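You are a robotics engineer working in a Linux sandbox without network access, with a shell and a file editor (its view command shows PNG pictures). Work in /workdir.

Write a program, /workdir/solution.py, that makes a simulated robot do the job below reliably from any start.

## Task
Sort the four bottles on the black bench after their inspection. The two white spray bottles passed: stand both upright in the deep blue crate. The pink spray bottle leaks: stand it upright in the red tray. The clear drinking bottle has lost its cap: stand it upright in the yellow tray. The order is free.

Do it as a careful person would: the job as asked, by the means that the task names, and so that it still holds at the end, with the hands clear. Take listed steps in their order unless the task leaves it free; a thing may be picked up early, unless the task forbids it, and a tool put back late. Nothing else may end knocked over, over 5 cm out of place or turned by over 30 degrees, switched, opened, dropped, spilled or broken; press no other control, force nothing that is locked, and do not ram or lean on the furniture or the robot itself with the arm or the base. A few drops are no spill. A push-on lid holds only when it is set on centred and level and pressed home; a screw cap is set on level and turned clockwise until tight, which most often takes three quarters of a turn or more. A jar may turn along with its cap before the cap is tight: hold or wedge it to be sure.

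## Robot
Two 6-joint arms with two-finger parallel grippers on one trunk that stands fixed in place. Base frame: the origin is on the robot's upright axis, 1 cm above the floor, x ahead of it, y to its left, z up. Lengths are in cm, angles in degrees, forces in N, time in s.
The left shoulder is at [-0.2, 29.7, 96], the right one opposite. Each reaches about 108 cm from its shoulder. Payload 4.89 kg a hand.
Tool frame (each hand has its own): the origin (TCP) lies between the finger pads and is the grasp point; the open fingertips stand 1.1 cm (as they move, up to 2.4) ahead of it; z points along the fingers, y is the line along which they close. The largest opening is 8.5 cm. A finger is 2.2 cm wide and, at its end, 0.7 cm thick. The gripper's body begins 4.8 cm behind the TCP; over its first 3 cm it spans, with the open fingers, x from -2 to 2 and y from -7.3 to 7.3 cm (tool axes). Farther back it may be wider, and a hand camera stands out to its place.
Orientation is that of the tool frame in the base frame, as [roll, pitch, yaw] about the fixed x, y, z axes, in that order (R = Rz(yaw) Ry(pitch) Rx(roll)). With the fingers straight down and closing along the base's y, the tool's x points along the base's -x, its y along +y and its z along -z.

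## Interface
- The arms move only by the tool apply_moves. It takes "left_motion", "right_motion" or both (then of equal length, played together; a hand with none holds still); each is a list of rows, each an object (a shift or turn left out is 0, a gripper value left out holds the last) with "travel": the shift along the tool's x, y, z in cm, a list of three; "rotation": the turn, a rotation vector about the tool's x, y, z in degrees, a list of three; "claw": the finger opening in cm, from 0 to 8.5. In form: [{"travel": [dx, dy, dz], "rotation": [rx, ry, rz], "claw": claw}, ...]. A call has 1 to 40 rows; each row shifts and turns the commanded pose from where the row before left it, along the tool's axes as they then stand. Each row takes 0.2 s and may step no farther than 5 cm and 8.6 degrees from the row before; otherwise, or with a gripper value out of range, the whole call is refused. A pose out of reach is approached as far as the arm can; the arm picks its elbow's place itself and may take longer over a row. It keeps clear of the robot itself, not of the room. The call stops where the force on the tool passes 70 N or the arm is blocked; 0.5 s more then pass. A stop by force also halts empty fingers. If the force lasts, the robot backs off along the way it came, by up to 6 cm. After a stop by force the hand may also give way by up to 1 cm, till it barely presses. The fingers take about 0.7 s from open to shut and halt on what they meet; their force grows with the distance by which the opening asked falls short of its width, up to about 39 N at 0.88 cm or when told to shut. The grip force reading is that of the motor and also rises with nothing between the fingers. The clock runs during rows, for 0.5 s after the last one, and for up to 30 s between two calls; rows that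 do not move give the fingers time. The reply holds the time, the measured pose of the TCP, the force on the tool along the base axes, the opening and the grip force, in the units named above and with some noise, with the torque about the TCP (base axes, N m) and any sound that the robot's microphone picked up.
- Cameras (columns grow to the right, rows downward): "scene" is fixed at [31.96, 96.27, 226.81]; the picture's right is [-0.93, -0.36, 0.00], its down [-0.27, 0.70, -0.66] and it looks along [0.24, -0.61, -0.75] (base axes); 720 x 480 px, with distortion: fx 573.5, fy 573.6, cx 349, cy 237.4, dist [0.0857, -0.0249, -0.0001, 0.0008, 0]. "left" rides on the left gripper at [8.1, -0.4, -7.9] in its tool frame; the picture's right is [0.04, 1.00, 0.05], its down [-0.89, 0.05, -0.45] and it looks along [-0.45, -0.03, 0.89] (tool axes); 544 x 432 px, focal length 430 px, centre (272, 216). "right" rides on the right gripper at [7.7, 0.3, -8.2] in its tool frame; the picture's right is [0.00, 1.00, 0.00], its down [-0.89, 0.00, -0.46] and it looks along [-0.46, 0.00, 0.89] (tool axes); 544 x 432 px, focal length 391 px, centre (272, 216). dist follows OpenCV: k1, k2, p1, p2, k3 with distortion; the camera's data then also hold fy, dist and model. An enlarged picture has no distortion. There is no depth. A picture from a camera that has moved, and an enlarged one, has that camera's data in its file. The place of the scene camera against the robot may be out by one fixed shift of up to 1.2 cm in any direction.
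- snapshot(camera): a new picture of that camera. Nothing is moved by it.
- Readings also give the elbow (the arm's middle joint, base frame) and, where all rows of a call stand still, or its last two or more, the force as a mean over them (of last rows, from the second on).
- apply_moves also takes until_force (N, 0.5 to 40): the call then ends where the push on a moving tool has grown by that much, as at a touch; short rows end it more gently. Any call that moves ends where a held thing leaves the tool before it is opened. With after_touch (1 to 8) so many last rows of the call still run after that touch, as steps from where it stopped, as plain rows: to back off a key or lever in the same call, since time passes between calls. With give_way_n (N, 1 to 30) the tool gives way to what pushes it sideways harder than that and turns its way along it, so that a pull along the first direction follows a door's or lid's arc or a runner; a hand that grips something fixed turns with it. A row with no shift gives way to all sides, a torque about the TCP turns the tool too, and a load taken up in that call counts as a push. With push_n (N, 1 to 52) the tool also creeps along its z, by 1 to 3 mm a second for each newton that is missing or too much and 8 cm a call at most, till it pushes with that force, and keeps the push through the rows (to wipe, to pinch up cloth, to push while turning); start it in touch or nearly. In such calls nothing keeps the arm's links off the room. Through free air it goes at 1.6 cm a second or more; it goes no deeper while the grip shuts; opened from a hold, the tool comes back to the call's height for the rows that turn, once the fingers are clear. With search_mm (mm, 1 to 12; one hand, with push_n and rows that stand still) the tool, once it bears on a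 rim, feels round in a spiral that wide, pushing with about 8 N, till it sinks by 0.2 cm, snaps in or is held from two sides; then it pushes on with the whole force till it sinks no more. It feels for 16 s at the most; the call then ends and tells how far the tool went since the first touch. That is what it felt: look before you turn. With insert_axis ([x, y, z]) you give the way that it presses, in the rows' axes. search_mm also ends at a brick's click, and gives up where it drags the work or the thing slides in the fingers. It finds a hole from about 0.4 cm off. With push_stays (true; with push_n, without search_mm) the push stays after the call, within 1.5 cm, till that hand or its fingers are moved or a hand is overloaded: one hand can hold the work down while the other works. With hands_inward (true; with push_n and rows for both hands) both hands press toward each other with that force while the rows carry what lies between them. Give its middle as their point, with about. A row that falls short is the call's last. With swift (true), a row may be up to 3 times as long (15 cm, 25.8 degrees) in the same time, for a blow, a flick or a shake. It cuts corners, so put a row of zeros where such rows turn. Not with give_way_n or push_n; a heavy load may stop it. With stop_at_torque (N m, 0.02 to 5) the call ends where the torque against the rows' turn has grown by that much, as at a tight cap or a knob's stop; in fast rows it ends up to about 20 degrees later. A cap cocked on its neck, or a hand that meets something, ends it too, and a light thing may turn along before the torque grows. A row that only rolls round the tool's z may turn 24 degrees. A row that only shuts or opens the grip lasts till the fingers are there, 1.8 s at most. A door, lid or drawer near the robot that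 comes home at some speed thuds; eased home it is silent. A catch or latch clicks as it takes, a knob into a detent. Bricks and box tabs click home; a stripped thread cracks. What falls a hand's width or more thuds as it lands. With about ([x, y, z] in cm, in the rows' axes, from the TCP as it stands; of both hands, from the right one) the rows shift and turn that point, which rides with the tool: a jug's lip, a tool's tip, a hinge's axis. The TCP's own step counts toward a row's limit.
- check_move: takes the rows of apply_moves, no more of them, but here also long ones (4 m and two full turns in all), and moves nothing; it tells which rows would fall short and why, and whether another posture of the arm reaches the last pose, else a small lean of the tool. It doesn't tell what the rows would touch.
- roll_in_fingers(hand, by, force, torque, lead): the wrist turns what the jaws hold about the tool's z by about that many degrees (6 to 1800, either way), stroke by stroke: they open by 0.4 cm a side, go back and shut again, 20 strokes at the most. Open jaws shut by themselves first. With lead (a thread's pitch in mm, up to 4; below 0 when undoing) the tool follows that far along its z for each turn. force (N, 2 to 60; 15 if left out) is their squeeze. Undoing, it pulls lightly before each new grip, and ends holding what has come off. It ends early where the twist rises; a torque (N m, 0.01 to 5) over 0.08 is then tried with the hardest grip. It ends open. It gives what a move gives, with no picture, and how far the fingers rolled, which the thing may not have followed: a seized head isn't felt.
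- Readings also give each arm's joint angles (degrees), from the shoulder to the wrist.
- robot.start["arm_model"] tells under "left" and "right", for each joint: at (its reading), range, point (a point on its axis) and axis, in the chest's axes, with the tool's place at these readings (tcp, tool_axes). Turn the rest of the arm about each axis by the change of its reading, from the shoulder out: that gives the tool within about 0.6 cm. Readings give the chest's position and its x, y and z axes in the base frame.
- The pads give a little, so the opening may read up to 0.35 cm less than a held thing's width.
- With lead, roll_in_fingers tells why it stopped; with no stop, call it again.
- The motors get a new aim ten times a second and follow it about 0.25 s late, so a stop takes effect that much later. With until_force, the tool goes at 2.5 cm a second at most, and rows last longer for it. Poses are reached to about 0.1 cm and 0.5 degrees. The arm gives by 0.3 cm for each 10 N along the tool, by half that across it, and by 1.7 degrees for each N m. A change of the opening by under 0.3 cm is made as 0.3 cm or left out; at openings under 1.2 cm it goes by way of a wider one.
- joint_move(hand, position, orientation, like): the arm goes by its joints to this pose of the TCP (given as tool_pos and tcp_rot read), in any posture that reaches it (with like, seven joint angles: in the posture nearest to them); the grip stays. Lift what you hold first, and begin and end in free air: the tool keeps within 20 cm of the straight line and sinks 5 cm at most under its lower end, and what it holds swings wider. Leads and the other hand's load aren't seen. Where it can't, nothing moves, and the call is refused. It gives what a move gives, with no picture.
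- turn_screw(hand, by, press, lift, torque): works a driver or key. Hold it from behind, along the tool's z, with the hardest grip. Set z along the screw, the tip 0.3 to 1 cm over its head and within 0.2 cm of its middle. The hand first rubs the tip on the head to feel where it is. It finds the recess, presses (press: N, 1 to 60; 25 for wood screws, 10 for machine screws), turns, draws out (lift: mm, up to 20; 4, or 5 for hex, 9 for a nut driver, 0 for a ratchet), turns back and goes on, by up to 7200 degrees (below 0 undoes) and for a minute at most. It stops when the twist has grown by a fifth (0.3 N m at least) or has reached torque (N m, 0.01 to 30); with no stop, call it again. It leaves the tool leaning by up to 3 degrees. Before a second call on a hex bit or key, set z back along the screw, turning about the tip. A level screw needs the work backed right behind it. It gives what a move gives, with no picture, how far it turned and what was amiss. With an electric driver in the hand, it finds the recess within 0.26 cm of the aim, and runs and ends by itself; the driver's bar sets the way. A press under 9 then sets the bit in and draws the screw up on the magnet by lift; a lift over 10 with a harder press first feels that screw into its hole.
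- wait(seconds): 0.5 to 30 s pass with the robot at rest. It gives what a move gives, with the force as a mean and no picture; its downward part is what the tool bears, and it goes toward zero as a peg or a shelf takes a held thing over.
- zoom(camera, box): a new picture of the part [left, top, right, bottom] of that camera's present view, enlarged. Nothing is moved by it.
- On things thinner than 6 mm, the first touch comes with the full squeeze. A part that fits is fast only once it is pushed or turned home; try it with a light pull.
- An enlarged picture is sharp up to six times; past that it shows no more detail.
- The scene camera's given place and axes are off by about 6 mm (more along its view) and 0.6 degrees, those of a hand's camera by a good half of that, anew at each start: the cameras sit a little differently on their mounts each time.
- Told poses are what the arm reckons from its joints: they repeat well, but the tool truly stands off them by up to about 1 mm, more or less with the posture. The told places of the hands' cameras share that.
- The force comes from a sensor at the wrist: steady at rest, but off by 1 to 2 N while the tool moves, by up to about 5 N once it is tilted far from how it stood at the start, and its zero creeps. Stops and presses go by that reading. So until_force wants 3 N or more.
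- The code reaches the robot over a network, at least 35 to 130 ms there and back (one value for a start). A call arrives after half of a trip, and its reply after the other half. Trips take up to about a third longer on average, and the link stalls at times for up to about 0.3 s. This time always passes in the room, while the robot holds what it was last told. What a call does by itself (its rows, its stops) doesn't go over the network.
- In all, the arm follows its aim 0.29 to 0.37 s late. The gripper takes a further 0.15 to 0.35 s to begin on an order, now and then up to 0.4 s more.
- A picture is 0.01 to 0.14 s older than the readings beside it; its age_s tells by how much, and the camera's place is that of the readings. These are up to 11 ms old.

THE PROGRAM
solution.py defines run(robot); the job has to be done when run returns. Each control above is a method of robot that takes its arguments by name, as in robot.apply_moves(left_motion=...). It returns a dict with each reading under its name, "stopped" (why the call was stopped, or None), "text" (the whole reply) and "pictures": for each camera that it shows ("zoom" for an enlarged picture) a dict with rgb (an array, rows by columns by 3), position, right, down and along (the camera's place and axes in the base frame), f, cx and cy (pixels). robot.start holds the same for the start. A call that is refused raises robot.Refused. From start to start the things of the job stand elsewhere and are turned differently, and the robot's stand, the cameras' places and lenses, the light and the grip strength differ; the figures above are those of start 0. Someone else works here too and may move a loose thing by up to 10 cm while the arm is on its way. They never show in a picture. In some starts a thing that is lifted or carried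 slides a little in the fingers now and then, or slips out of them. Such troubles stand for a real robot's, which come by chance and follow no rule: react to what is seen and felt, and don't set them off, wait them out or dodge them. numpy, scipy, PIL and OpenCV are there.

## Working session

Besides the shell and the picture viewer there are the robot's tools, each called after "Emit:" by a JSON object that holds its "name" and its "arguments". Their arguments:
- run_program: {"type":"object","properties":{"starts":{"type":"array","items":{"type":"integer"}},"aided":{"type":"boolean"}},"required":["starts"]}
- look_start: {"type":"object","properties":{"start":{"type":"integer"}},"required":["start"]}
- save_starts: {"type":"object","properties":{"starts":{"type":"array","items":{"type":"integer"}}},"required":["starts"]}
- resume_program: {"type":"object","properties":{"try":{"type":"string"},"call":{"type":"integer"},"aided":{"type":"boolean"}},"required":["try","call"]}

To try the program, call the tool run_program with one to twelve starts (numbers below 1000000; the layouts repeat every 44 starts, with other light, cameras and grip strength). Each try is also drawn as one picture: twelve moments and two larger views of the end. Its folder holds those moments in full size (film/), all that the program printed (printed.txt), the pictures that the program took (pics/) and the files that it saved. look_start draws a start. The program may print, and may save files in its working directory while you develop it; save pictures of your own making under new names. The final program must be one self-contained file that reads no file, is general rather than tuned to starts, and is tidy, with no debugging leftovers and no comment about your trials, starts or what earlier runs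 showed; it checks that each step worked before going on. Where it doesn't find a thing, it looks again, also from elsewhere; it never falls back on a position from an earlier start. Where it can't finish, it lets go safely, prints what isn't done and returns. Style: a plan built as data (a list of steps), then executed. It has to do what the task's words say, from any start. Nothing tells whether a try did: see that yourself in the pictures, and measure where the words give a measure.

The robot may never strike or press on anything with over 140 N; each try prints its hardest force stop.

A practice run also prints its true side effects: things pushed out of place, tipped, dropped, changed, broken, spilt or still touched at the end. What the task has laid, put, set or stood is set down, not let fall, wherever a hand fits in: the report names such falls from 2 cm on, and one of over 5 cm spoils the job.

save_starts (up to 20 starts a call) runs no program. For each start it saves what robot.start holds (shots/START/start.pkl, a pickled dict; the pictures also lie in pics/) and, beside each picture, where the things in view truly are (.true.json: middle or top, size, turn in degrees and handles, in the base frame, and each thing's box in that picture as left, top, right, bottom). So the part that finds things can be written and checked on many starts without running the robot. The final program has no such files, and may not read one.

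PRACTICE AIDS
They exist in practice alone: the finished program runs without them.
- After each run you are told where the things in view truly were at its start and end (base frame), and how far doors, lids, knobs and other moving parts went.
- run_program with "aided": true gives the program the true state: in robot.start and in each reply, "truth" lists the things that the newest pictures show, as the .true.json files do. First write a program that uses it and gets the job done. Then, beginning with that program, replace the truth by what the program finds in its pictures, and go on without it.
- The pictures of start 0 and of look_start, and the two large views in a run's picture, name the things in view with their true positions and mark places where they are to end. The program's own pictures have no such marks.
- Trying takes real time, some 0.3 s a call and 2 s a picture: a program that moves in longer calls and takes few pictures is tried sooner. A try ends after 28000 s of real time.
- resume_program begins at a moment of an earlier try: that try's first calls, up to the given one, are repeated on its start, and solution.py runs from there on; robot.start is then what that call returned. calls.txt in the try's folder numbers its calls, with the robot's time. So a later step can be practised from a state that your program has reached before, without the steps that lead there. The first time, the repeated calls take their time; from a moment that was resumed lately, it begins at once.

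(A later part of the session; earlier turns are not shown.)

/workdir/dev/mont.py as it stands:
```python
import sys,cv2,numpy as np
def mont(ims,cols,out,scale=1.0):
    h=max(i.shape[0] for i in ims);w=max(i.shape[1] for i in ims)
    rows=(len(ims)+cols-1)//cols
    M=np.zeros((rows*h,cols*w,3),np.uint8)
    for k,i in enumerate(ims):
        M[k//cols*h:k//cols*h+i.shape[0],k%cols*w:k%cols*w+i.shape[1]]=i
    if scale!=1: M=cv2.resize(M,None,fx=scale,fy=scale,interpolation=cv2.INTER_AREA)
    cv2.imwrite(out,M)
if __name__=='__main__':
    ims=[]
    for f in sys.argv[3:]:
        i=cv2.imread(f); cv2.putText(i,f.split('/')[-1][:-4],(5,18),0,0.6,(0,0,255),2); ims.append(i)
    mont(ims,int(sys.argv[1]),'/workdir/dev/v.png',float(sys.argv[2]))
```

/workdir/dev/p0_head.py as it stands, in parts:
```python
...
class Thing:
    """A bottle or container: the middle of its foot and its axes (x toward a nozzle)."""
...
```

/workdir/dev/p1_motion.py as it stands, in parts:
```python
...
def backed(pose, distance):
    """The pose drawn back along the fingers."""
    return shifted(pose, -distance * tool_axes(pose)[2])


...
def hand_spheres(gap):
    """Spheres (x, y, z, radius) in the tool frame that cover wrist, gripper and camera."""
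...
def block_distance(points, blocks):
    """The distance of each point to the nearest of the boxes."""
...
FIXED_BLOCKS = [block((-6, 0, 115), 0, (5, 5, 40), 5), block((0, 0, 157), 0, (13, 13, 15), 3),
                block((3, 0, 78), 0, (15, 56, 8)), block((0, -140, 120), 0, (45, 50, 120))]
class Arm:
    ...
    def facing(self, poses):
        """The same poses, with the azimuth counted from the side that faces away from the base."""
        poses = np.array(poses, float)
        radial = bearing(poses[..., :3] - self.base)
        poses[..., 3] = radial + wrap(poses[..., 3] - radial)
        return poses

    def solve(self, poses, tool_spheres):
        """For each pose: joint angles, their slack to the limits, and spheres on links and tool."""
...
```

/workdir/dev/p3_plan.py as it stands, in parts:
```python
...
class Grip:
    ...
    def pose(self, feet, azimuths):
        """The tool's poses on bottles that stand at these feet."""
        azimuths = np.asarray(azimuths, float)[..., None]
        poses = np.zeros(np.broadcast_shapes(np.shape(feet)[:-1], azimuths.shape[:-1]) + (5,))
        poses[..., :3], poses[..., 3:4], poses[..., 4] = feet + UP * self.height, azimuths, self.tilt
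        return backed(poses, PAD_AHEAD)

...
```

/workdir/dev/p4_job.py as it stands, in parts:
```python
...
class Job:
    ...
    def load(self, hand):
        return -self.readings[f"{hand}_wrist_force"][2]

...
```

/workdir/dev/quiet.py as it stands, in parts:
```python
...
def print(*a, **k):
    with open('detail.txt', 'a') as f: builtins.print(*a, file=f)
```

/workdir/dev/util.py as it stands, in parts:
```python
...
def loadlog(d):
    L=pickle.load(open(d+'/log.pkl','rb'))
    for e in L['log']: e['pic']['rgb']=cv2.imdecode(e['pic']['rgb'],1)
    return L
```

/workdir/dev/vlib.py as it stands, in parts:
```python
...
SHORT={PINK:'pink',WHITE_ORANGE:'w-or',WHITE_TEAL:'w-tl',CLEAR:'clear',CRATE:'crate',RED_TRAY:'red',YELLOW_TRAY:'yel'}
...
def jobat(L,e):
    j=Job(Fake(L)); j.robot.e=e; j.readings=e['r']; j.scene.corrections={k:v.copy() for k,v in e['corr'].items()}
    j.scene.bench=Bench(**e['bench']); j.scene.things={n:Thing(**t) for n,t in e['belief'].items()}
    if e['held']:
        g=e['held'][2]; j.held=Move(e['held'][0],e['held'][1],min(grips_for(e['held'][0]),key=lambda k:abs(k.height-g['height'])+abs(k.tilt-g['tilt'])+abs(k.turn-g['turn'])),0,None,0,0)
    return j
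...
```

```bash
cd /workdir && cat dev/p2_vision.py
```

```text
# ---------------------------------------------------------------- pictures and shape models

UNSEEN, DARK, GREY, WHITE, GREEN, ROSE, RED, ORANGE, YELLOW, TEAL, BLUE, OTHER = COLOURS = range(12)

BLUR_BIAS = 0.5       # blur makes bright and coloured things look larger by so many pixels

# Colour, range of hue, least saturation; later rows win.
HUES = [(OTHER, -90, 270, 0.25), (GREEN, 53.5, 170, 0.25), (ROSE, -50, 2, 0.15), (RED, -20, 13, 0.52),
        (RED, 2, 13, 0.35), (ORANGE, 13, 33, 0.35), (YELLOW, 33, 53.5, 0.45), (YELLOW, 33, 62, 0.78),
        (TEAL, 170, 200, 0.3), (BLUE, 208, 245, 0.3)]


def white_balanced(rgb):
    """The picture as floats, with the cast removed that its dark greys show."""
    image = cv2.GaussianBlur(rgb.astype(np.float32), (0, 0), 0.7) / 255 + 0.008
    pixels = image[::4, ::4].reshape(-1, 3)
    tints = np.log(pixels[(pixels.min(1) > 0.1) & (pixels.max(1) < 0.6)])
    tints -= tints.mean(1, keepdims=True)
    cast = np.zeros(3, np.float32)
    for radius in (0.25, 0.15, 0.1, 0.1):
        near = tints[norm(tints - cast) < radius]
        if len(near) > 50:
            cast = np.median(near, 0)
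    unclipped = np.clip((1.0 - image.min(2, keepdims=True)) / 0.15, 0, 1)
    return image * np.exp(-cast * unclipped)


def colour_labels(image):
    hue, saturation, value = cv2.split(cv2.cvtColor(image, cv2.COLOR_RGB2HSV))
    hue = (hue + 90) % 360 - 90
    labels = (DARK + np.digitize(value, (0.4, 0.54))).astype(np.uint8)
    for colour, low, high, least in HUES:
        labels[(hue >= low) & (hue < high) & (saturation > least) & (saturation * value > 0.06)] = colour
    labels[(labels == ROSE) & (value < 0.35)] = DARK
    labels[(labels == GREEN) & (value > 0.92) & (hue < 65)] = YELLOW
    return labels


class View:
    """One picture: its colours, without the robot's own parts, and where it was taken from."""

    def __init__(self, camera, picture, correction):
        self.camera, self.correction = camera, correction
        self.told_position = np.array(picture["position"], float)
        self.told_axes = np.column_stack([picture[axis] for axis in ("right", "down", "along")])
        self.focal = np.array([picture["f"], picture.get("fy", picture["f"])])
        self.centre = np.array([picture["cx"], picture["cy"]]) - 0.5
        rgb = np.ascontiguousarray(picture["rgb"], np.uint8)
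        if picture.get("dist") is not None:
            lens = np.vstack([np.column_stack([np.diag(self.focal), self.centre]), UP])
            rgb = cv2.undistort(rgb, lens, np.array(picture["dist"], float))
        image = white_balanced(rgb)
        self.paleness = image.min(2)
        self.labels = colour_labels(image)
        blank = (rgb.max(2) == 0).astype(np.uint8)
        self.labels[cv2.morphologyEx(blank, cv2.MORPH_OPEN, np.ones((3, 3))) > 0] = UNSEEN
        self.labels[[0, -1]] = self.labels[:, [0, -1]] = UNSEEN
        self.align()

    def align(self):
        """Applies the camera's correction: a shift and a turn in its own axes."""
        self.position = self.told_position + self.told_axes @ self.correction[:3]
        self.axes = self.told_axes @ Rotation.from_rotvec(self.correction[3:]).as_matrix()

    def project(self, points):
        local = (points - self.position) @ self.axes
        return local[..., :2] / np.maximum(local[..., 2:], 0.01) * self.focal + self.centre

    def pixel_index(self, points):
        pixels = np.clip(self.project(points) + 0.5, 0, np.array(self.labels.shape[::-1]) - 1).astype(int)
        return pixels[..., 1], pixels[..., 0]

    def colours_at(self, points):
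        return self.labels[self.pixel_index(points)]

    def hide(self, points, image=None):
        """Blanks out the convex body with these corners."""
        points = points[(points - self.position) @ self.axes[:, 2] > 1.0]
        if len(points) > 2:
            cv2.fillConvexPoly(self.labels if image is None else image, cv2.convexHull(self.project(points).astype(np.int32)), UNSEEN)

    def hide_spheres(self, spheres):
        for sphere in spheres:
            self.hide(sphere[:3] + sphere[3] * BALL)

    def screened(self, points, blocks):
        """Which of the points have one of the boxes between them and the camera."""
        if not len(blocks):
            return np.zeros(len(points), bool)
        blocks = np.asarray(blocks)
        along = np.column_stack([blocks[:, 3:5], np.zeros(len(blocks))])
        axes = np.stack([along, np.cross(UP, along), np.broadcast_to(UP, along.shape)], 1)
        eye = np.einsum("bij,bj->bi", axes, self.position - blocks[:, :3])
        rays = np.einsum("bij,pj->pbi", axes, points - self.position) + 1e-9
        half = (blocks[:, 5:8] + 0.9 * blocks[:, 8:]) * np.sign(rays)
        enter, leave = ((-half - eye) / rays).max(2), ((half - eye) / rays).min(2)
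        return ((enter < leave) & (enter > 0) & (enter < 1)).any(1)


@dataclass
class Part:
    """A convex piece of a thing: its corners, points well inside it, and the colours it may show."""
    corners: np.ndarray
    marks: np.ndarray
    colours: tuple


def loft(colours, rings, squareness=2.0, spokes=4):
    """A part given by level rings (height, half length, half width)."""
    angles = np.radians(np.arange(0, 360, 15))
    ring = np.column_stack([np.cos(angles), np.sin(angles)])
    ring = np.sign(ring.round(6)) * np.abs(ring) ** (2.0 / squareness)
    rings = np.array(rings, float)
    corners = [(*(point * half), z) for z, *half in rings for point in ring]
    inner = np.clip(rings[:, 0], min(rings[0, 0] + 1, rings[:, 0].mean()), max(rings[-1, 0] - 1, rings[:, 0].mean()))
    marks = [(*(point * np.maximum(half - 1.1, 0)), z) for z, half in zip(inner, rings[:, 1:])
             for point in ring[::len(ring) // spokes]]
    return Part(np.array(corners), np.array(marks), colours)


def slab(colours, side_view, half_width, marks):
    """A flat part given by its outline as seen from the side."""
    corners = [(x, y, z) for x, z in side_view for y in (-half_width, half_width)]
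    return Part(np.array(corners), np.array([(x, 0.0, z) for x, z in marks]), colours)


def spray_parts(body, trim):
    return [loft((body, trim, WHITE), [(0, 4.7, 2.4), (1, 5.28, 2.9), (5, 5.28, 2.9), (9, 5.28, 2.9)], 2.6),
            loft((body,), [(9, 5.28, 2.9), (10, 5.25, 2.87), (11.5, 4.8, 2.65), (13, 4.0, 2.3), (15, 2.9, 2.0),
                           (17.7, 1.45, 1.45)], 2.5, 6),
            loft((body,), [(17.5, 1.4, 1.4), (20.7, 1.4, 1.4)], spokes=1),
            loft((trim,), [(20.6, 1.6, 1.6), (22.5, 1.6, 1.6)], spokes=2),
            slab((WHITE,), [(-3.95, 23.1), (-3.2, 25.6), (-2.4, 26.5), (3.5, 26.95), (4.6, 26.8), (4.6, 24.9),
                            (-3.4, 22.6)], 1.13, [(-3, 24), (-2, 25.3), (0, 25.2), (2, 25.5), (3.6, 25.7)]),
            slab((trim,), [(4.6, 25), (5.85, 25), (5.85, 26.6), (4.6, 26.6)], 0.8, [(5.2, 25.5), (5.3, 26)]),
            slab((trim,), [(3.3, 24.3), (4.1, 24.3), (4.75, 22), (4.6, 19.9), (3.9, 19.9)], 0.6,
                 [(4.3, 20.8), (4.3, 22)])]


def tray_parts(colour):
    return [loft((colour,), [(0, 10, 7.5), (5.5, 10, 7.5)], 200.0, 24)]


BALL = loft((), [(np.sin(a), np.cos(a), np.cos(a)) for a in np.radians([-80, -45, -15, 15, 45, 80])]).corners[::3]
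MODELS = {PINK: spray_parts(ROSE, TEAL), WHITE_ORANGE: spray_parts(WHITE, ORANGE), WHITE_TEAL: spray_parts(WHITE, TEAL),
          CLEAR: [loft((WHITE, GREY), [(z, r, r) for z, r in ((0, 2.75), (1.5, 3.1), (6, 3.15), (8, 3.2),
                                                               (10, 3.2), (12.5, 3.15), (14.5, 2.75), (17.4, 1.7))]),
                  loft((YELLOW,), [(19.5, 1.45, 1.45), (19.8, 1.45, 1.45)], spokes=1)],
          CRATE: [loft((BLUE,), [(0, 18.65, 13.6), (8, 18.7, 13.65), (16.3, 18.75, 13.7)], 30.0, 24),
                  loft((BLUE,), [(16.3, 19.85, 14.9), (17.9, 19.85, 14.9)], 16.0, 24)],
          RED_TRAY: tray_parts(RED), YELLOW_TRAY: tray_parts(YELLOW)}


def colour_votes(colours):
    """How much each colour in a picture speaks for a part of these colours being there."""
    votes = np.full(len(COLOURS), -0.4)
    votes[[UNSEEN, OTHER, DARK, GREEN]] = 0.0, 0.0, -1.5, -1.5
    if WHITE in colours:
        votes[GREY] = 0.3
    votes[list(colours)] = 1.0
    return votes


def outline(thing, view):
    """Points on the thing's silhouette, the outward normals there, and the parts they belong to."""
    pieces, cones = [], []
    for index, part in enumerate(MODELS[thing.name]):
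        corners = thing.to_base(part.corners)
        rays = corners - view.position
        sight = rays.mean(0) / norm(rays.mean(0))
        flat = rays / np.maximum(rays @ sight, 0.1)[:, None] @ np.linalg.svd(sight[None])[2][1:].T
        first = rays[cv2.convexHull(1000 * flat.astype(np.float32), returnPoints=False)[:, 0]]
        edges = np.roll(first, -1, 0) - first
        normals = np.cross(first, edges)
        normals *= (-np.sign(normals @ sight) / np.maximum(norm(normals), 1e-9))[:, None]
        run = np.r_[0, np.cumsum(norm(np.cross(edges, sight)))]
        at = np.interp(np.arange(0.1, run[-1], max(0.6, run[-1] / 90)), run, np.arange(len(run)))
        edge = at.astype(int)
        pieces.append((first[edge] + edges[edge] * (at % 1)[:, None], normals[edge], np.full(len(edge), index)))
        cones.append(normals)
    rays, normals, parts = map(np.concatenate, zip(*pieces))
    outer = np.all([((rays + 0.25 * normals) @ cone.T).max(1) > 0.1 for cone in cones], 0)
    return rays[outer] + view.position, normals[outer], parts[outer]


def find_edges(thing, view, blocks, reach):
    """For the visible points of the silhouette: normals, how far out the picture's edge lies, and how surely."""
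    points, normals, parts = outline(thing, view)
    visible = view.colours_at(points) != UNSEEN
    visible[visible] = ~view.screened(points[visible], blocks)
    points, normals, parts = points[visible], normals[visible], parts[visible]
    if not len(points):
        return points, normals, np.zeros(0), np.zeros(0)
    pixel = norm(points - view.position) / view.focal[0]
    step = np.maximum(0.6 * pixel, reach / 10)
    probes = points[:, None] + (step[:, None] * np.arange(-13, 14))[..., None] * normals[:, None]
    labels = view.colours_at(probes)
    shows = np.array([[colour in part.colours for colour in COLOURS] for part in MODELS[thing.name]])[parts]
    paleness = cv2.remap(view.paleness, view.project(probes).astype(np.float32), None, cv2.INTER_LINEAR)
    inside = np.maximum(np.take_along_axis(shows, labels, 1) & (labels > WHITE), 1.6 * paleness * shows[:, [WHITE]])
    fall = (inside[:, 1:-3] - inside[:, 3:-1]) + 0.5 * (inside[:, :-4] - inside[:, 4:])
    fall[(labels[:, :-4] == UNSEEN) | (labels[:, 4:] == UNSEEN)] = 0
    offsets = np.arange(-11, 12)
    best = np.argmax(fall * np.exp(-0.5 * (offsets / 7.0) ** 2), 1)
    peak = np.maximum(fall, 0) ** 2 * (np.abs(offsets - offsets[best, None]) <= 2)
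    found = step * (peak @ offsets) / (peak.sum(1) + 1e-9) - BLUR_BIAS * pixel
    return points, normals, found, np.clip((np.sqrt(peak.max(1)) - 0.08) / 0.4, 0, 1)


def blocks_without(things, name):
    return [b for other in things.values() if other.name != name for b in thing_blocks(other)]


def in_sight(thing, view):
    return np.any(view.colours_at(thing.to_base(np.vstack([part.marks for part in MODELS[thing.name]]))) != UNSEEN)


def adjust(things, views, others, reaches, height_spread=0.01, calibrate=False):
    """The things moved so that their silhouettes meet the edges in the views.

    The unknowns are one shared change of height, then place, turn and size of each
    thing and, when calibrating, the correction of each camera.
    """
    cameras = {view.camera: view.correction for view in views} if calibrate else {}
    spreads = [height_spread]
    for thing in things:
        spreads += [3.0, 3.0, 0.5] + [0.05 if thing.name == CRATE else 0.002] * 3
    for camera in cameras:
        spreads += [1.0] * 3 + [0.01] * 3 if camera == "scene" else [0.25] * 3 + [0.005] * 3
    stiffness = 1.0 / np.square(spreads)
    state = np.concatenate([np.zeros(1 + 6 * len(things)), *cameras.values()])
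    for reach in reaches:
        everything = {**others, **{thing.name: thing for thing in things}}
        equations = [(np.zeros((0, len(state))), [], [], [])]
        for index, thing in enumerate(things):
            blocks = blocks_without(everything, thing.name)
            for view in (view for view in views if in_sight(thing, view)):
                points, normals, found, sureness = find_edges(thing, view, blocks, reach)
                rows = np.zeros((len(points), len(state)))
                rows[:, 0] = normals[:, 2]
                rows[:, 1 + 6 * index:7 + 6 * index] = np.column_stack([
                    normals[:, :2], np.cross(points - thing.foot, normals)[:, 2],
                    normals @ thing.axes * thing.to_own(points)])
                if calibrate:
                    first = 1 + 6 * (len(things) + list(cameras).index(view.camera))
                    rows[:, first:first + 6] = -np.hstack([normals @ view.axes,
                                                           np.cross(points - view.position, normals) @ view.axes])
                noise = EDGE_NOISE[thing.name] + norm(points - view.position) / view.focal[0]
                equations.append((rows, found, noise, sureness * 30.0 / (30.0 + sureness.sum())))
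        rows, found, noise, weights = map(np.concatenate, zip(*equations))
        change = np.zeros(len(state))
        for slack in (reach, reach / 2, reach / 4):
            trust = weights / noise ** 2 / (1 + ((found - rows @ change) / np.maximum(slack, noise)) ** 2) ** 2
            change = np.linalg.solve(rows.T * trust @ rows + np.diag(stiffness),
                                     rows.T @ (trust * found) - stiffness * state)
        state += change
        changes = change[1:].reshape(-1, 6)
        things = [Thing(thing.name, thing.foot + (*own[:2], change[0]), upright(np.degrees(own[2])) @ thing.axes,
                        thing.scale * (1 + own[3:])) for thing, own in zip(things, changes)]
        for correction, own in zip(cameras.values(), changes[len(things):]):
            correction += own
        for view in views:
            view.align()
    return things


EDGE_NOISE = {name: 0.3 if name == CRATE else 0.15 if name == CLEAR else 0.08 for name in SIZES}


def likeness(thing, views, others, if_unseen=0.0):
    """How well the views bear the thing out, up to 1: the worst of its colours, its trim and its outline."""
    blocks = blocks_without(others, thing.name)
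    body, trim, edges = [if_unseen] * 6, [0.7] * 2, [if_unseen] * 16
    for view in (view for view in views if in_sight(thing, view)):
        for part in MODELS[thing.name]:
            marks = thing.to_base(part.marks)
            colours = view.colours_at(marks[~view.screened(marks, blocks)])
            if part.colours in ((TEAL,), (ORANGE,)):
                trim.extend(1.5 * (colours[~np.isin(colours, (UNSEEN, WHITE, GREY, ROSE))] == part.colours[0]))
            else:
                body.extend(colour_votes(part.colours)[colours[colours != UNSEEN]])
        points, _, found, sureness = find_edges(thing, view, blocks, 1.0)
        tolerance = 0.2 + EDGE_NOISE[thing.name] + norm(points - view.position) / view.focal[0]
        edges.extend(np.sqrt(sureness) * (np.abs(found) < tolerance))
    return min(0.5 + 0.5 * np.mean(body), np.mean(trim), np.mean(edges))


class Ballot:
    """What colours the views show at each point of a 1 cm grid over a piece of the bench."""

    def __init__(self, views, middle, half):
        self.views = views
        xs, ys = (np.arange(-size, size + 1.0) for size in half)
        self.ground = (middle + np.stack(np.meshgrid(xs, ys, [0.0], indexing="ij"), -1))[:, :, 0]
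        self.layers = {}

    def colours(self, level):
        if level not in self.layers:
            self.layers[level] = np.array([view.colours_at(self.ground + level * UP) for view in self.views])
        return self.layers[level]

    def evidence(self, colours, level):
        if (colours, level) not in self.layers:
            shown = self.colours(level)
            mean = colour_votes(colours)[shown].sum(0) / ((shown != UNSEEN).sum(0) + 1.0)
            self.layers[colours, level] = np.pad(mean.astype(np.float32), 30)
        return self.layers[colours, level]

    def candidates(self, postures, allowed, count):
        """The allowed places, and the postures there, that the colours speak for most."""
        rows, columns = self.ground.shape[:2]
        scores = np.zeros((len(postures), rows, columns), np.float32)
        for score, posture in zip(scores, postures):
            for part in MODELS[posture.name]:
                for x, y, z in np.rint(posture.to_base(part.marks)).astype(int):
                    score += (self.evidence(part.colours, z)[30 + x:30 + x + rows, 30 + y:30 + y + columns]
                              / np.float32(np.sqrt(len(part.marks))))
        scores[:, ~allowed] = -np.inf
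        for _ in range(count):
            index, row, column = np.unravel_index(np.argmax(scores), scores.shape)
            yield replace(postures[index], foot=postures[index].foot + self.ground[row, column])
            alike = np.array([np.sum(posture.axes * postures[index].axes) > 2.0 for posture in postures])
            scores[alike[:, None, None] & (norm(self.ground - self.ground[row, column]) < 5)] = -np.inf


def standing_postures(name):
    yaws = [0.0] if name == CLEAR else np.arange(0.0, 180.0, 7.5) if name in CONTAINERS else np.arange(0.0, 360.0, 15.0)
    return [Thing(name, np.zeros(3), upright(yaw)) for yaw in yaws]


BENCH_DEPTH = 62.5
CLUTTER_HEIGHT = 18.0


def bench_edges(ballot):
    """The direction from the bench's front to its back, and the place of its front edge along it."""
    shown = ballot.colours(0)
    evidence = np.sign(np.isin(shown, (DARK, RED, YELLOW, BLUE)).sum(0) - 3.0 * (shown == GREEN).sum(0))
    broad = cv2.morphologyEx((evidence > 0).astype(np.uint8), cv2.MORPH_OPEN, np.ones((9, 9)))
    near = cv2.dilate(broad, np.ones((13, 13))) > 0
    bins = np.arange(10.0, 150.0, 0.5)
    options = []
    for facing in np.arange(-70.0, 71.0):
        sums = np.histogram(ballot.ground[near] @ heading(facing), bins, weights=evidence[near])[0]
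        sums = np.convolve(sums, np.ones(int(2 * BENCH_DEPTH)), "valid")
        options.append((sums.max(), facing, bins[np.argmax(sums)]))
    return max(options)[1:]


def foreign_map(view, things):
    """For each pixel: 1 on what is neither bench nor room nor one of the things, -1 on bench and room."""
    brightness = np.log(cv2.GaussianBlur(view.paleness, (0, 0), 1.0) + 0.08)
    rough = (cv2.morphologyEx(brightness, cv2.MORPH_GRADIENT, np.ones((5, 5))) > 0.27).astype(np.uint8)
    rough = cv2.morphologyEx(rough, cv2.MORPH_CLOSE, cv2.getStructuringElement(cv2.MORPH_ELLIPSE, (35, 35)))
    result = np.where((rough > 0) & (view.labels != GREEN), 1.0, -1.0) * (view.labels != UNSEEN)
    for thing in things:
        for part in MODELS[thing.name]:
            view.hide((thing.to_base(part.corners)[:, None] + 0.6 * BALL[::5]).reshape(-1, 3), result)
    return result


@dataclass
class Bench:
    """The bench top: its height, the direction from its front to its back, and its front edge."""
    height: float
    facing: float
    front: float
    bare: np.ndarray      # places with bare top all round
    clutter: list

    def holds(self, points):
        return np.abs(points @ heading(self.facing) - self.front - BENCH_DEPTH / 2) < BENCH_DEPTH / 2

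    def blocks(self):
        inward = heading(self.facing)
        top = block(inward * (self.front + 50) + UP * (self.height - 25), self.facing, (50, 300, 25))
        curtain = block(inward * (self.front + BENCH_DEPTH + 26) + UP * 150, self.facing, (20, 300, 150))
        return [top, curtain] + self.clutter


def disc(radius):
    return cv2.getStructuringElement(cv2.MORPH_ELLIPSE, (2 * radius + 1, 2 * radius + 1))


ROUGH_FIT = (3.0, 2.0, 1.2, 0.8, 0.5, 0.4)
FINE_FIT = (1.2, 0.8, 0.5, 0.3)
CONVINCING = 0.45


class Scene:
    """What is known about the bench and the things on it, kept up to date from pictures."""

    def __init__(self, chest):
        self.corrections = {camera: np.zeros(6) for camera in (*HANDS, "scene")}
        unexplored = block(chest + (85, 0, 15), 0, (50, 200, 15))
        self.bench = Bench(chest[2] + 2.0, 0.0, 30.0, np.zeros((0, 3)), [unexplored])
        self.things = {}
        self.strayed = {}     # things that are no longer where they were, as last known

    def is_sorted(self, name):
        bottle = self.things.get(name)
        return bool(bottle) and bottle.lean < 8 and container_at(self.things, bottle.foot, 2.5) == GOALS[name]

    def missing(self):
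        return [name for name in SIZES if name not in self.things]

    def lose(self, name):
        self.strayed[name] = self.things.pop(name)

    def seated(self, thing):
        """The thing at the height at which it rests on the bench or in a container."""
        height = self.bench.height - thing.lowest()
        if thing.name in GOALS and container_at(self.things, thing.foot):
            height += CONTAINER_FLOOR
        return replace(thing, foot=np.array([*thing.foot[:2], height]))

    def locate(self, name, ballot, height_spread=0.2):
        """Searches the ballot's ground for a thing and notes it if it is there."""
        others = {key: thing for key, thing in self.things.items() if key != name}
        allowed = self.bench.holds(ballot.ground)
        for thing in others.values():
            allowed &= block_distance(ballot.ground + 3 * UP, thing_blocks(thing)) > 1.5
        guesses = ballot.candidates(standing_postures(name), allowed, 2 if name in CONTAINERS else 5)
        fits = [adjust([self.seated(guess)], ballot.views, others, ROUGH_FIT, height_spread)[0] for guess in guesses]
        scores = [likeness(fit, ballot.views, others) for fit in fits]
        if max(scores) > CONVINCING:
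            self.things[name] = fits[np.argmax(scores)]
            self.strayed.pop(name, None)

    def locate_near(self, name, views):
        middle = np.array([*self.strayed[name].foot[:2], self.bench.height])
        self.locate(name, Ballot(views, middle, (25, 25)))

    def survey(self, views):
        """Finds bench, things and clutter anew from views all over, and corrects the cameras by them."""
        def fresh_ballot():
            return Ballot(views, np.array([65.0, 15.0, self.bench.height]), (60, 115))

        self.things, self.strayed = {}, {}
        self.bench.facing, self.bench.front = bench_edges(fresh_ballot())
        for names, height_spread in ((CONTAINERS + (PINK,), 1.0), (SIZES, 0.3)):
            ballot = fresh_ballot()
            for name in names:
                if name not in self.things:
                    self.locate(name, ballot, height_spread)
            before = [self.seated(thing) for thing in self.things.values()]
            after = adjust(before, views, {}, ROUGH_FIT, 2.0, calibrate=True)
            self.bench.height += after[0].foot[2] - before[0].foot[2] if after else 0.0
            self.things = {thing.name: thing for thing in after}
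            self.things = {name: thing for name, thing in self.things.items()
                           if likeness(thing, views, self.things) > CONVINCING}
        self.map_clutter(fresh_ballot())

    def map_clutter(self, ballot):
        """Finds what else stands on the bench, and the places that are bare."""
        foreign = [foreign_map(view, self.things.values()) for view in ballot.views]
        votes = np.array([[image[view.pixel_index(ballot.ground + level * UP)]
                           for image, view in zip(foreign, ballot.views)] for level in (0, 3, 6, 9)])
        seen_bare = ((votes[0] < 0) & np.isin(ballot.colours(0), (DARK, GREY))).any(0)
        standing = ((votes > 0).sum(1) > 3 * (votes < 0).sum(1))[1:].all(0) & self.bench.holds(ballot.ground)
        for thing in self.things.values():
            distance = block_distance(ballot.ground, [block(thing.foot, thing.yaw, thing.size / 2)])
            standing &= distance > 3.0
            seen_bare |= (distance < 2.0) & (thing.name in GOALS)
        standing = cv2.morphologyEx(standing.astype(np.uint8), cv2.MORPH_OPEN, disc(1))
        bare = cv2.morphologyEx(seen_bare.astype(np.uint8), cv2.MORPH_CLOSE, disc(1)) * (1 - standing)
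        bare = cv2.erode(bare * self.bench.holds(ballot.ground), disc(7)) > 0
        self.bench.bare = ballot.ground[::5, ::5][bare[::5, ::5]]
        self.bench.clutter = []
        while standing.any():
            density = cv2.filter2D(standing.astype(np.float32), -1, disc(3)) * standing
            middle = ballot.ground[np.unravel_index(np.argmax(density), density.shape)]
            self.bench.clutter.append(block(middle, 0, (3.8, 3.8, CLUTTER_HEIGHT), 3.8))
            standing[norm(ballot.ground - middle) < 5] = 0

    def refit(self, name, views):
        """Measures a thing anew near where it is thought to be; false if the views do not show it there."""
        fit = adjust([self.seated(self.things[name])], views, self.things, FINE_FIT, 0.2)[0]
        if likeness(fit, views, self.things, 0.3) < CONVINCING:
            return False
        self.things[name] = fit
        return True

    def disproved(self, views, but=None):
        """The names of the things that these views show not to be where they are thought to be."""
        return [name for name, thing in self.things.items()
                if name != but and likeness(thing, views, self.things, 1.0) < 0.35]
```

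```bash
cd /workdir && for s in 9 13 25; do echo == $s; cat runs/011_start$s/printed.txt; cat runs/011_start$s/detail.txt | cut -c1-130; done; ls runs/011_start9; cat dev/util.py dev/truth.py
```

```text
== 9
carry: the clear drinking bottle slipped out of the fingers; planning anew
Not done: the clear drinking bottle does not stand in the yellow tray.
plan () 0.0 cpu 0.0 missing ['pink', 'w-or', 'w-tl', 'clear', 'crate', 'red', 'yel']
survey () 68.3 cpu 7.5 missing []
plan () 68.3 cpu 4.4 missing []
w-or left h19.5 turn90 tilt46 az 34>-15 [84. 35. 99.] cost 2.0
   approach 92.7 pic 25 gap 4.73 F [0.2, -0.6, 1.7] 
   grip 98.4 pic 25 gap 3.25 F [-1.0, 0.0, 1.4] 
   lift 101.2 pic 25 gap 3.25 F [0.3, -0.3, -6.3] 
   carry 106.8 pic 26 gap 3.25 F [-1.2, 0.8, -6.6] 
   set_down 118.2 pic 26 gap 3.25 F [-0.7, 1.4, -4.3] 
   release 122.7 pic 26 gap 4.68 F [-0.6, 0.7, 0.9] 
   confirm 122.7 pic 28 gap 4.68 F [-0.6, 0.7, 0.9] 
pink right h19.5 turn90 tilt46 az 47>0 [64.  6. 99.] cost 4.7
   approach 135.6 pic 31 gap 4.73 F [-0.5, 0.8, -0.9] 
   grip 140.8 pic 31 gap 3.25 F [0.0, -0.4, 0.9] 
   lift 143.6 pic 31 gap 3.25 F [0.0, 0.1, -8.8] 
   carry 151.9 pic 32 gap 3.25 F [-0.9, 1.9, -7.9] 
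   set_down 158.1 pic 32 gap 3.25 F [0.0, 2.0, -5.4] 
   release 162.6 pic 32 gap 4.68 F [-0.2, 1.4, 0.2] 
   confirm 162.6 pic 34 gap 4.68 F [-0.2, 1.4, 0.2] 
w-tl left h19.5 turn90 tilt38 az -71>75 [70. 43. 99.] cost 2.6
   approach 174.3 pic 37 gap 4.68 F [-2.4, 1.8, -0.8] 
   grip 179.5 pic 37 gap 3.25 F [-0.7, 2.4, 0.6] 
   lift 182.3 pic 37 gap 3.25 F [-2.2, 1.8, -8.5] 
   carry 192.3 pic 38 gap 3.25 F [1.3, -1.8, -6.9] 
   set_down 203.4 pic 38 gap 3.25 F [1.0, -1.6, -5.3] 
   release 208.1 pic 38 gap 4.68 F [1.3, -2.0, 1.3] 
   confirm 208.1 pic 40 gap 4.68 F [1.3, -2.0, 1.3] 
clear right h19.8 turn0 tilt36 az 30>30 [ 72. -40.  99.] cost 5.0
   approach 220.4 pic 43 gap 7.08 F [-0.3, 1.0, -0.3] 
   grip 225.9 pic 43 gap 2.8 F [-1.1, 0.7, 0.1] 
   lift 228.7 pic 43 gap 2.63 F [-0.6, 0.9, -5.4] 
   carry 232.5 pic 43 gap 7.08 F [0.1, 1.8, -0.3] 
plan () 232.5 cpu 0.0 missing ['clear']
search ('clear drinking bottle',) 256.0 cpu 0.2 missing []
plan () 256.0 cpu 0.1 missing []
plan () 260.2 cpu 0.1 missing []
== 13
confirm: the white spray bottle with the orange collar is not where it should be; planning anew
release: stopped in row 9 (left hand): the arm was blocked (upper arm on something outside); the commanded pose is now the measured one; planning anew
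carry: the clear drinking bottle slipped out of the fingers; planning anew
All four bottles stand where they belong.
plan () 0.0 cpu 0.0 missing ['pink', 'w-or', 'w-tl', 'clear', 'crate', 'red', 'yel']
survey () 68.8 cpu 8.2 missing []
plan () 68.8 cpu 4.7 missing []
w-or left h19.5 turn90 tilt38 az -62>90 [ 40. 102.  97.] cost 2.1
   approach 94.3 pic 25 gap 4.72 F [1.7, 0.1, 3.7] 
   grip 100.2 pic 25 gap 3.23 F [1.3, 0.7, 4.2] 
   lift 102.9 pic 25 gap 3.44 F [1.2, 0.1, -4.6] 
   carry 111.9 pic 26 gap 3.44 F [0.1, 1.1, -10.6] 
   set_down 121.6 pic 26 gap 3.44 F [-0.2, 1.0, -8.5] 
   release 126.2 pic 26 gap 4.77 F [0.2, 0.8, -2.7] 
   confirm 126.2 pic 28 gap 4.77 F [0.2, 0.8, -2.7] 
plan () 126.2 cpu 0.0 missing ['w-or']
search ('white spray bottle with the orange collar',) 138.7 cpu 0.4 missing []
plan () 138.7 cpu 1.8 missing []
pink left h19.5 turn90 tilt46 az 24>-30 [40. 54. 97.] cost 2.6
   approach 149.9 pic 35 gap 4.72 F [0.5, 2.3, 0.4] 
   grip 155.2 pic 35 gap 3.23 F [0.7, 2.9, 0.2] 
   lift 157.9 pic 35 gap 3.23 F [-0.2, 2.2, -7.8] 
   carry 162.6 pic 36 gap 3.23 F [0.5, 0.9, -5.3] 
   set_down 168.9 pic 36 gap 3.23 F [-0.3, 0.9, -3.9] 
   release 172.7 pic 36 gap 4.67 F [0.9, 0.4, 3.0] 
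plan () 172.7 cpu 0.9 missing []
w-tl left h25.0 turn0 tilt58 az 69>60 [47. 90. 97.] cost 4.9
   approach 182.7 pic 39 gap 6.96 F [-0.1, 1.0, -1.3] 
   grip 187.8 pic 39 gap 2.4 F [1.2, 0.4, -0.7] 
   lift 190.5 pic 39 gap 2.4 F [0.1, 1.5, -9.6] 
   carry 196.5 pic 40 gap 2.4 F [0.1, 1.3, -8.9] 
   set_down 208.2 pic 40 gap 2.4 F [-0.1, 1.7, -6.4] 
   release 212.8 pic 40 gap 7.04 F [0.7, 2.1, -1.5] 
   confirm 212.8 pic 42 gap 7.04 F [0.7, 2.1, -1.5] 
clear left h19.8 turn0 tilt45 az 45>0 [96. 29. 97.] cost 4.8
   approach 218.0 pic 45 gap 7.04 F [0.9, 1.2, -0.6] 
   grip 223.1 pic 45 gap 2.72 F [0.4, 2.0, 0.5] 
   lift 225.8 pic 45 gap 2.69 F [-0.3, 1.6, -6.1] 
   carry 230.1 pic 45 gap 7.04 F [-0.2, 2.3, 0.2] 
plan () 230.1 cpu 0.0 missing ['clear']
search ('clear drinking bottle',) 242.3 cpu 0.2 missing []
plan () 242.3 cpu 0.3 missing []
clear left h19.8 turn0 tilt28 az 0>0 [98. 30. 97.] cost 6.6
   approach 249.4 pic 52 gap 7.04 F [1.1, 2.5, 2.0] 
   grip 254.9 pic 52 gap 2.69 F [1.1, 1.7, 1.6] 
   lift 257.6 pic 52 gap 2.69 F [1.0, 1.8, -3.5] 
   carry 263.7 pic 53 gap 2.64 F [1.5, 2.5, -3.1] 
   set_down 269.8 pic 53 gap 2.64 F [1.7, 2.0, -0.6] 
   release 274.6 pic 53 gap 7.04 F [1.5, 1.9, 1.7] 
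   confirm 274.6 pic 55 gap 7.04 F [1.5, 1.9, 1.7] 
plan () 279.2 cpu 0.0 missing []
== 25
lift: the clear drinking bottle slipped out of the fingers; planning anew
Not done: the white spray bottle with the teal collar does not stand in the blue crate.
plan () 0.0 cpu 0.0 missing ['pink', 'w-or', 'w-tl', 'clear', 'crate', 'red', 'yel']
survey () 64.8 cpu 8.7 missing []
plan () 64.8 cpu 19.7 missing []
pink right h19.5 turn90 tilt38 az 96>60 [ 79. -52.  98.] cost 2.5
   approach 101.5 pic 25 gap 4.71 F [0.0, 1.5, 1.8] 
   grip 106.4 pic 25 gap 3.23 F [1.5, 1.7, 2.9] 
   lift 109.0 pic 25 gap 3.23 F [-0.2, 1.6, -6.6] 
   carry 114.5 pic 26 gap 3.23 F [-1.5, 1.1, -5.5] 
   set_down 120.4 pic 26 gap 3.23 F [-2.0, 1.4, -3.1] 
   release 124.6 pic 26 gap 4.67 F [-2.0, 1.1, 2.7] 
   confirm 124.6 pic 28 gap 4.67 F [-2.0, 1.1, 2.7] 
w-or left h19.5 turn90 tilt46 az -72>0 [78. 29. 98.] cost 4.1
   approach 136.3 pic 31 gap 4.71 F [0.9, 1.7, -0.6] 
   grip 141.6 pic 31 gap 3.23 F [0.9, 2.1, -0.5] 
   lift 144.2 pic 31 gap 3.23 F [0.7, 1.5, -8.8] 
   carry 149.9 pic 32 gap 3.23 F [-0.7, -0.5, -9.3] 
   set_down 161.0 pic 32 gap 3.23 F [0.2, 1.2, -7.1] 
   release 165.2 pic 32 gap 4.67 F [0.3, -0.2, -1.2] 
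   confirm 165.2 pic 34 gap 4.67 F [0.3, -0.2, -1.2] 
clear right h19.8 turn0 tilt36 az 0>45 [56. 15. 98.] cost 4.9
   approach 177.1 pic 37 gap 6.99 F [-3.3, -1.2, 2.1] 
   grip 182.2 pic 37 gap 2.7 F [-2.5, -0.8, 1.7] 
   lift 185.8 pic 37 gap 7.03 F [-2.5, -1.1, 1.2] 
plan () 185.8 cpu 0.0 missing ['clear']
search ('clear drinking bottle',) 209.0 cpu 0.2 missing []
plan () 209.0 cpu 0.8 missing []
clear left h19.8 turn0 tilt36 az 0>-30 [52. 15. 98.] cost 5.0
   approach 222.0 pic 44 gap 6.99 F [-0.6, 0.2, -1.4] 
   grip 227.2 pic 44 gap 2.7 F [-0.8, 0.3, -1.1] 
   lift 229.8 pic 44 gap 2.7 F [-0.1, 0.3, -6.5] 
   carry 234.7 pic 45 gap 2.7 F [0.4, 0.9, -6.1] 
   set_down 240.9 pic 45 gap 2.7 F [0.6, 0.9, -4.6] 
   release 245.3 pic 45 gap 7.07 F [0.4, 1.3, -1.3] 
   confirm 245.3 pic 47 gap 7.07 F [0.4, 1.3, -1.3] 
plan () 249.7 cpu 0.2 missing []
calls.txt
detail.txt
film
film.png
log.pkl
pics
printed.txt
solution.py
import json,cv2,numpy as np,sys
sys.path.insert(0,'/workdir/dev')
from mont import mont
def load(f):
    d=json.load(open(f+'.json'))
    for k in ('position','right','down','along','dist'):
        if k in d: d[k]=np.array(d[k],float)
    d['rgb']=cv2.imread(f+'.png')[:,:,::-1].copy()
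    return d
def proj(p,X):
    X=np.asarray(X,float)-p['position']
    z=X@p['along'];x=X@p['right']/z;y=X@p['down']/z
    if 'dist' in p:
        k1,k2,p1,p2,k3=p['dist'];r2=x*x+y*y;s=1+k1*r2+k2*r2*r2+k3*r2**3
        x,y=x*s+2*p1*x*y+p2*(r2+2*x*x),y*s+p1*(r2+2*y*y)+2*p2*x*y
    return np.stack([p['f']*x+p['cx'],p.get('fy',p['f'])*y+p['cy']],-1)
def rect(p,o,u,v,ur,vr,s=30,grid=True):
    a=np.arange(ur[0],ur[1],1/s);b=np.arange(vr[1],vr[0],-1/s)
    X=np.array(o)+a[None,:,None]*np.array(u)+b[:,None,None]*np.array(v)
    m=proj(p,X).astype(np.float32)-0.5
    im=cv2.remap(p['rgb'][:,:,::-1].copy(),m[...,0],m[...,1],cv2.INTER_CUBIC)
    if grid:
        g=im.copy()
        for x in range(int(ur[0]),int(ur[1])+1):
            c=int((x-ur[0])*s);cv2.line(g,(c,0),(c,im.shape[0]),(0,0,255) if x%5==0 else (255,0,0),1)
        for y in range(int(vr[0]),int(vr[1])+1):
            c=int((vr[1]-y)*s);cv2.line(g,(0,c),(im.shape[1],c),(0,0,255) if y%5==0 else (255,0,0),1);cv2.putText(g,str(y),(0,c),0,0.4,(0,255,255),1)
        im=cv2.addWeighted(im,0.5,g,0.5,0)
    return im
import pickle,glob
def loadlog(d):
    L=pickle.load(open(d+'/log.pkl','rb'))
    for e in L['log']: e['pic']['rgb']=cv2.imdecode(e['pic']['rgb'],1)
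    return L
def truth_things(lst, prev=None):
    """dev only: the truth list as Things"""
    def mk(name,t):
        yaw=t['yaw']+(180 if name in (PINK,WHITE_ORANGE,WHITE_TEAL) else 0)
        foot=np.array([*t['centre'][:2],t['foot_top_z'][0]])
        if name in (PINK,WHITE_ORANGE,WHITE_TEAL): foot=foot-0.28*heading(yaw)
        th=Thing(name,foot,upright(yaw))
        if name==CRATE: th.scale=np.array(t['size'])/SIZES[CRATE]
        th.tilt=t['tilt']
        return th
    out={}
    groups={'spray bottle':[PINK,WHITE_ORANGE,WHITE_TEAL],'parts tray':[RED_TRAY,YELLOW_TRAY],'grey tote':[CRATE],'water bottle':[CLEAR]}
    for k,names in groups.items():
        ts=[t for t in lst if t['name']==k]
        if len(ts)==len(names):
            for n,t in zip(names,ts): out[n]=mk(n,t)
        elif prev:
            import itertools
            ns=min(itertools.combinations(names,len(ts)),key=lambda c:sum(norm(prev[n].foot[:2]-t['centre'][:2]) for n,t in zip(c,ts)))
            for n,t in zip(ns,ts): out[n]=mk(n,t)
    return out
def truth_bench(th):
    P=np.array([t.foot for t in th.values()])
    def width(a):
        d=P@heading(float(a));return np.ptp(d)
    a=min(range(-20,60),key=width) if th[CRATE].foot[1]>65 else 0
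    d=P@heading(float(a));mid=(d.max()+d.min())/2 if np.ptp(d)>45 else d.min()+22
    b=Bench(P[0,2],float(a),mid-31,mid+31)
    g=np.array([heading(float(a))*u+heading(a+90.)*v+UP*b.height for u in np.arange(b.front+10,b.back-9,5) for v in np.arange(-40,25,5)])
    blocks=[k for n in CONTAINERS for k in [block(th[n].foot,th[n].yaw,th[n].size/2)]]
    g=g[(block_distance(g,blocks)>7)&~((g@heading(float(a))<b.front+32)&(g@heading(a+90.)<-20))]
    b.bare=g
    return b
```

View /workdir/runs/011_start13/film.png

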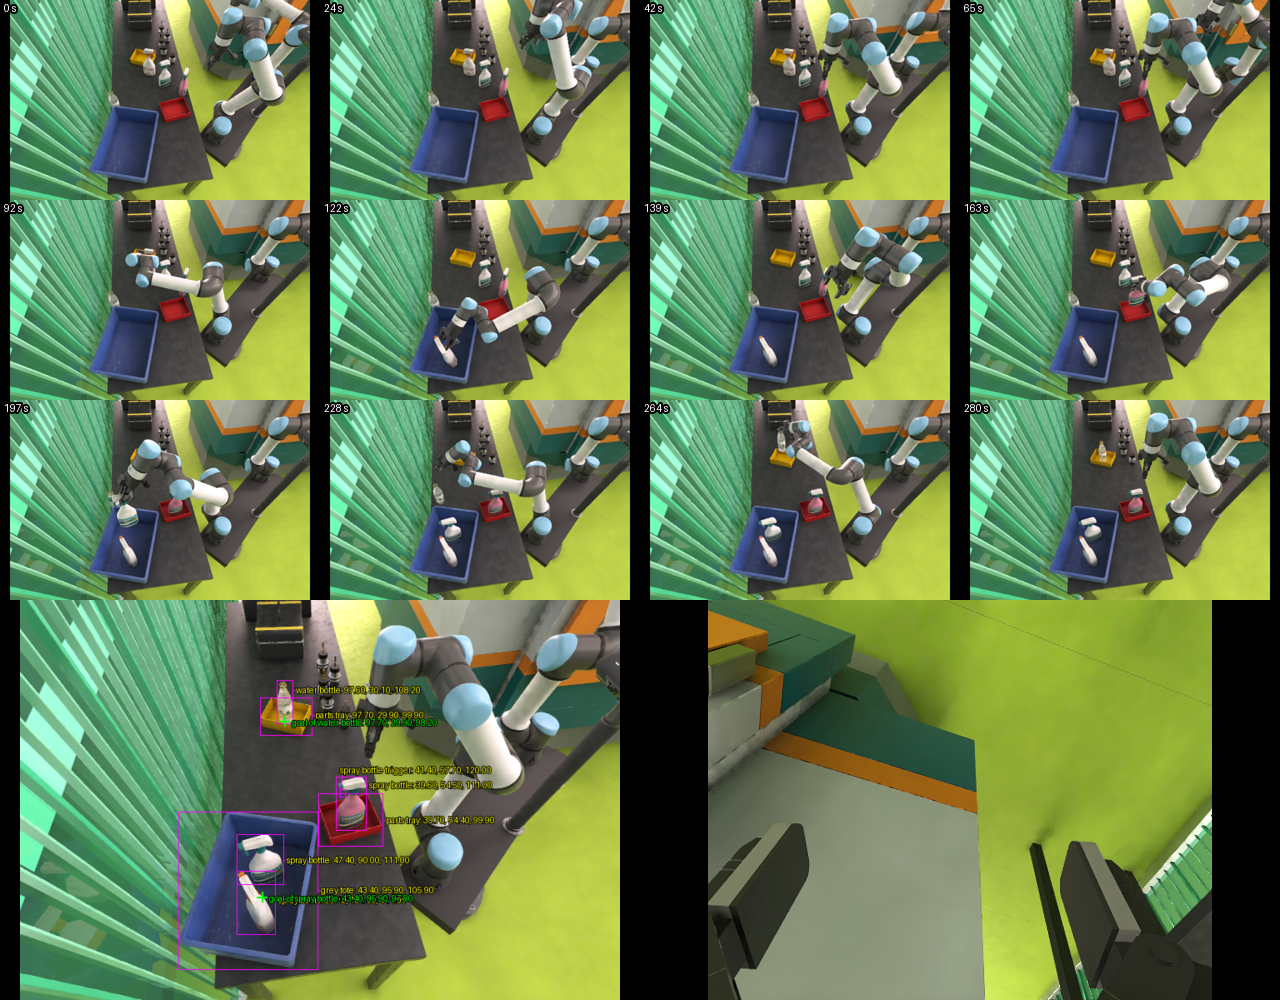

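```bash
cd /workdir && ls runs/011_start13/film; grep -n -i "block" runs/011_start13/calls.txt | cut -c1-600; python3 - <<'E'
exec(open('dev/vlib.py').read())
L=loadlog('runs/011_start13')
for i in (35,36):
    e=L['log'][i]; print(e['tag'],e['cam'],{k:v for k,v in e['r'].items() if 'left' in k})
print(e['bench']['height'],e['bench']['facing'],e['bench']['front'])
for n,t in e['belief'].items(): print(SHORT[n],t['foot'],Thing(**t).yaw)
E
awk 'NR>=100 && NR<=112' runs/011_start13/calls.txt | cut -c1-300
```

```text
00_0s.png
01_24s.png
02_42s.png
03_65s.png
04_92s.png
05_122s.png
06_139s.png
07_163s.png
08_197s.png
09_228s.png
10_264s.png
11_280s.png
carry scene {'left_tool_pos': [39.27, 54.72, 130.01], 'left_tcp_rot': [-179.8, 44.1, 150.5], 'left_wrist_force': [0.5, 0.9, -5.3], 'left_torque': [-0.01, 0.25, -0.09], 'left_finger_gap': 3.23, 'left_grip_force': 38.8, 'left_joint angles': [-77.0, -28.6, 0.0, 93.2, 49.0, 48.2, -112.6], 'left_elbow': [2.11, 22.01, 133.33], "left joints allow a turn about the tool's z of": [60.0, -280.0]}
approach left {'left_tool_pos': [61.26, 33.55, 131.22], 'left_tcp_rot': [-179.8, 32.2, -110.1], 'left_wrist_force': [-0.2, 1.7, -0.8], 'left_torque': [-0.16, 0.01, -0.07], 'left_finger_gap': 7.01, 'left_grip_force': 0.1, 'left_joint angles': [7.9, 8.0, 0.0, 63.7, 79.6, 121.4, 75.6], 'left_elbow': [11.79, 40.5, 138.1], "left joints allow a turn about the tool's z of": [250.0, -100.0], 'the left upper arm leant on something, up to 25 N': ''}
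97.07528847663642 48.0 52.5
crate [43.57 95.74 97.08] 122.76332984750941
red [39.76 54.45 97.08] 58.154480126816004
yel [97.7  29.8  97.08] 24.773453059641184
pink [39.76 54.45 97.48] 60.00000000000005
w-tl [63.17 38.79 97.08] 69.90083705907927
clear [75.92 82.1  97.08] 8.213648707238365
w-or [ 37.92 101.2   97.39] -14.37826499040337
100 212.8 s apply_moves
101 212.8 s snapshot
102 213.0 s snapshot
103 215.8 s apply_moves
104 215.8 s snapshot
105 216.0 s snapshot
106 218.0 s apply_moves
107 218.0 s snapshot
108 221.4 s apply_moves
109 223.1 s apply_moves
110 225.8 s apply_moves
111 228.2 s apply_moves
112 230.1 s apply_moves
```

View /workdir/runs/011_start13/film/07_163s.png

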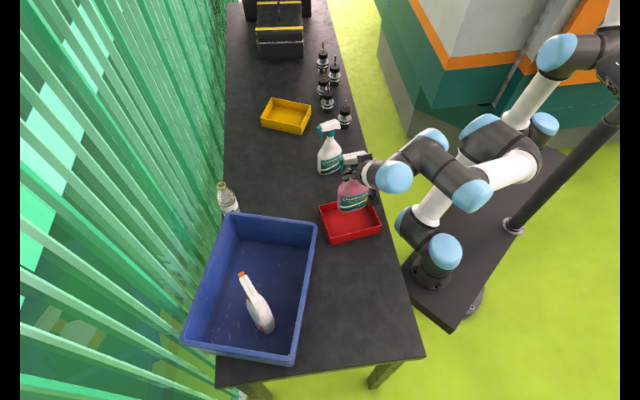

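```bash
cd /workdir && python3 - <<'E'
exec(open('dev/vlib.py').read())
L=loadlog('runs/011_start13')
e=L['log'][35]; j=jobat(L,e); arm=j.arms['left']
print(vars(arm))
g=j.held.grip; down=arm.facing(g.pose(np.array([39.76,54.45,97.48]),-30.))
for b in (0,3,5,7,8,9,10):
    p=backed(down,b); J,s,A,T=arm.solve(p[None],hand_spheres(4.7))
    print(b,J[0],A[0,5],A[0,7],A[0,8],[(block_distance(A[0,:,:3],[k])-A[0,:,3]).min().round(1) for k in FIXED_BLOCKS])
import glob
for d in sorted(glob.glob('runs/01[01]_*')):
    L=pickle.load(open(d+'/log.pkl','rb'))
    ks=set(k for e in L['log'] for k in e['r'] if not k.startswith(('left_','right_','left j','right j','chest','clock','stopped','text')))
    print(d,ks)
E
```

```text
{'side': 1.0, 'base': array([ 6.01, 41.99, 96.02]), 'shoulder_offset': np.float64(13.802409209989392), 'upper': np.float64(42.50229138200701), 'fore': np.float64(39.204620593687956), 'offset': np.float64(13.397859), 'wrist': np.float64(9.997581999999998), 'tool': np.float64(24.207231)}
0 [ -76.68  -33.55  114.56   65.52   48.29 -112.61] [ 14.03  15.95 131.44   7.5 ] [  7.41  17.52 131.44   6.5 ] [  0.6   19.13 131.44   6.5 ] [np.float64(8.7), np.float64(4.8), np.float64(2.5), np.float64(98.5)]
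3 [ -81.26  -33.06  110.21   57.85   49.66 -118.41] [ 16.13  16.98 131.64   7.5 ] [  9.41  18.01 131.64   6.5 ] [  2.49  19.07 131.64   6.5 ] [np.float64(9.4), np.float64(5.8), np.float64(2.5), np.float64(99.5)]
5 [ -84.27  -32.46  107.23   53.12   50.71 -122.08] [ 17.47  17.91 131.88   7.5 ] [ 10.7   18.59 131.88   6.5 ] [  3.73  19.29 131.88   6.5 ] [np.float64(10.1), np.float64(6.2), np.float64(2.5), np.float64(100.4)]
7 [ -87.22  -31.68  104.19   48.68   51.85 -125.57] [ 18.72  19.03 132.19   7.5 ] [ 11.92  19.36 132.19   6.5 ] [  4.93  19.7  132.19   6.5 ] [np.float64(11.0), np.float64(6.5), np.float64(2.5), np.float64(101.5)]
8 [ -88.68  -31.22  102.65   46.56   52.45 -127.25] [ 19.3   19.65 132.37   7.5 ] [ 12.5   19.81 132.37   6.5 ] [  5.5   19.97 132.37   6.5 ] [np.float64(11.5), np.float64(6.6), np.float64(2.5), np.float64(102.1)]
9 [ -90.11  -30.72  101.09   44.52   53.06 -128.87] [ 19.85  20.3  132.56   7.5 ] [ 13.05  20.29 132.56   6.5 ] [  6.05  20.28 132.56   6.5 ] [np.float64(12.1), np.float64(6.6), np.float64(2.5), np.float64(102.8)]
10 [ -91.52  -30.18   99.52   42.55   53.69 -130.45] [ 20.37  20.99 132.76   7.5 ] [ 13.57  20.81 132.76   6.5 ] [  6.58  20.63 132.76   6.5 ] [np.float64(12.7), np.float64(6.7), np.float64(2.5), np.float64(103.5)]
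runs/010_start0 set()
runs/010_start7 set()
runs/011_start1 set()
runs/011_start10 set()
runs/011_start13 {'the left upper arm leant on something, up to 25 N', 'stops so far'}
runs/011_start17 set()
runs/011_start21 set()
runs/011_start25 set()
runs/011_start28 set()
runs/011_start33 set()
runs/011_start5 set()
runs/011_start9 set()
```

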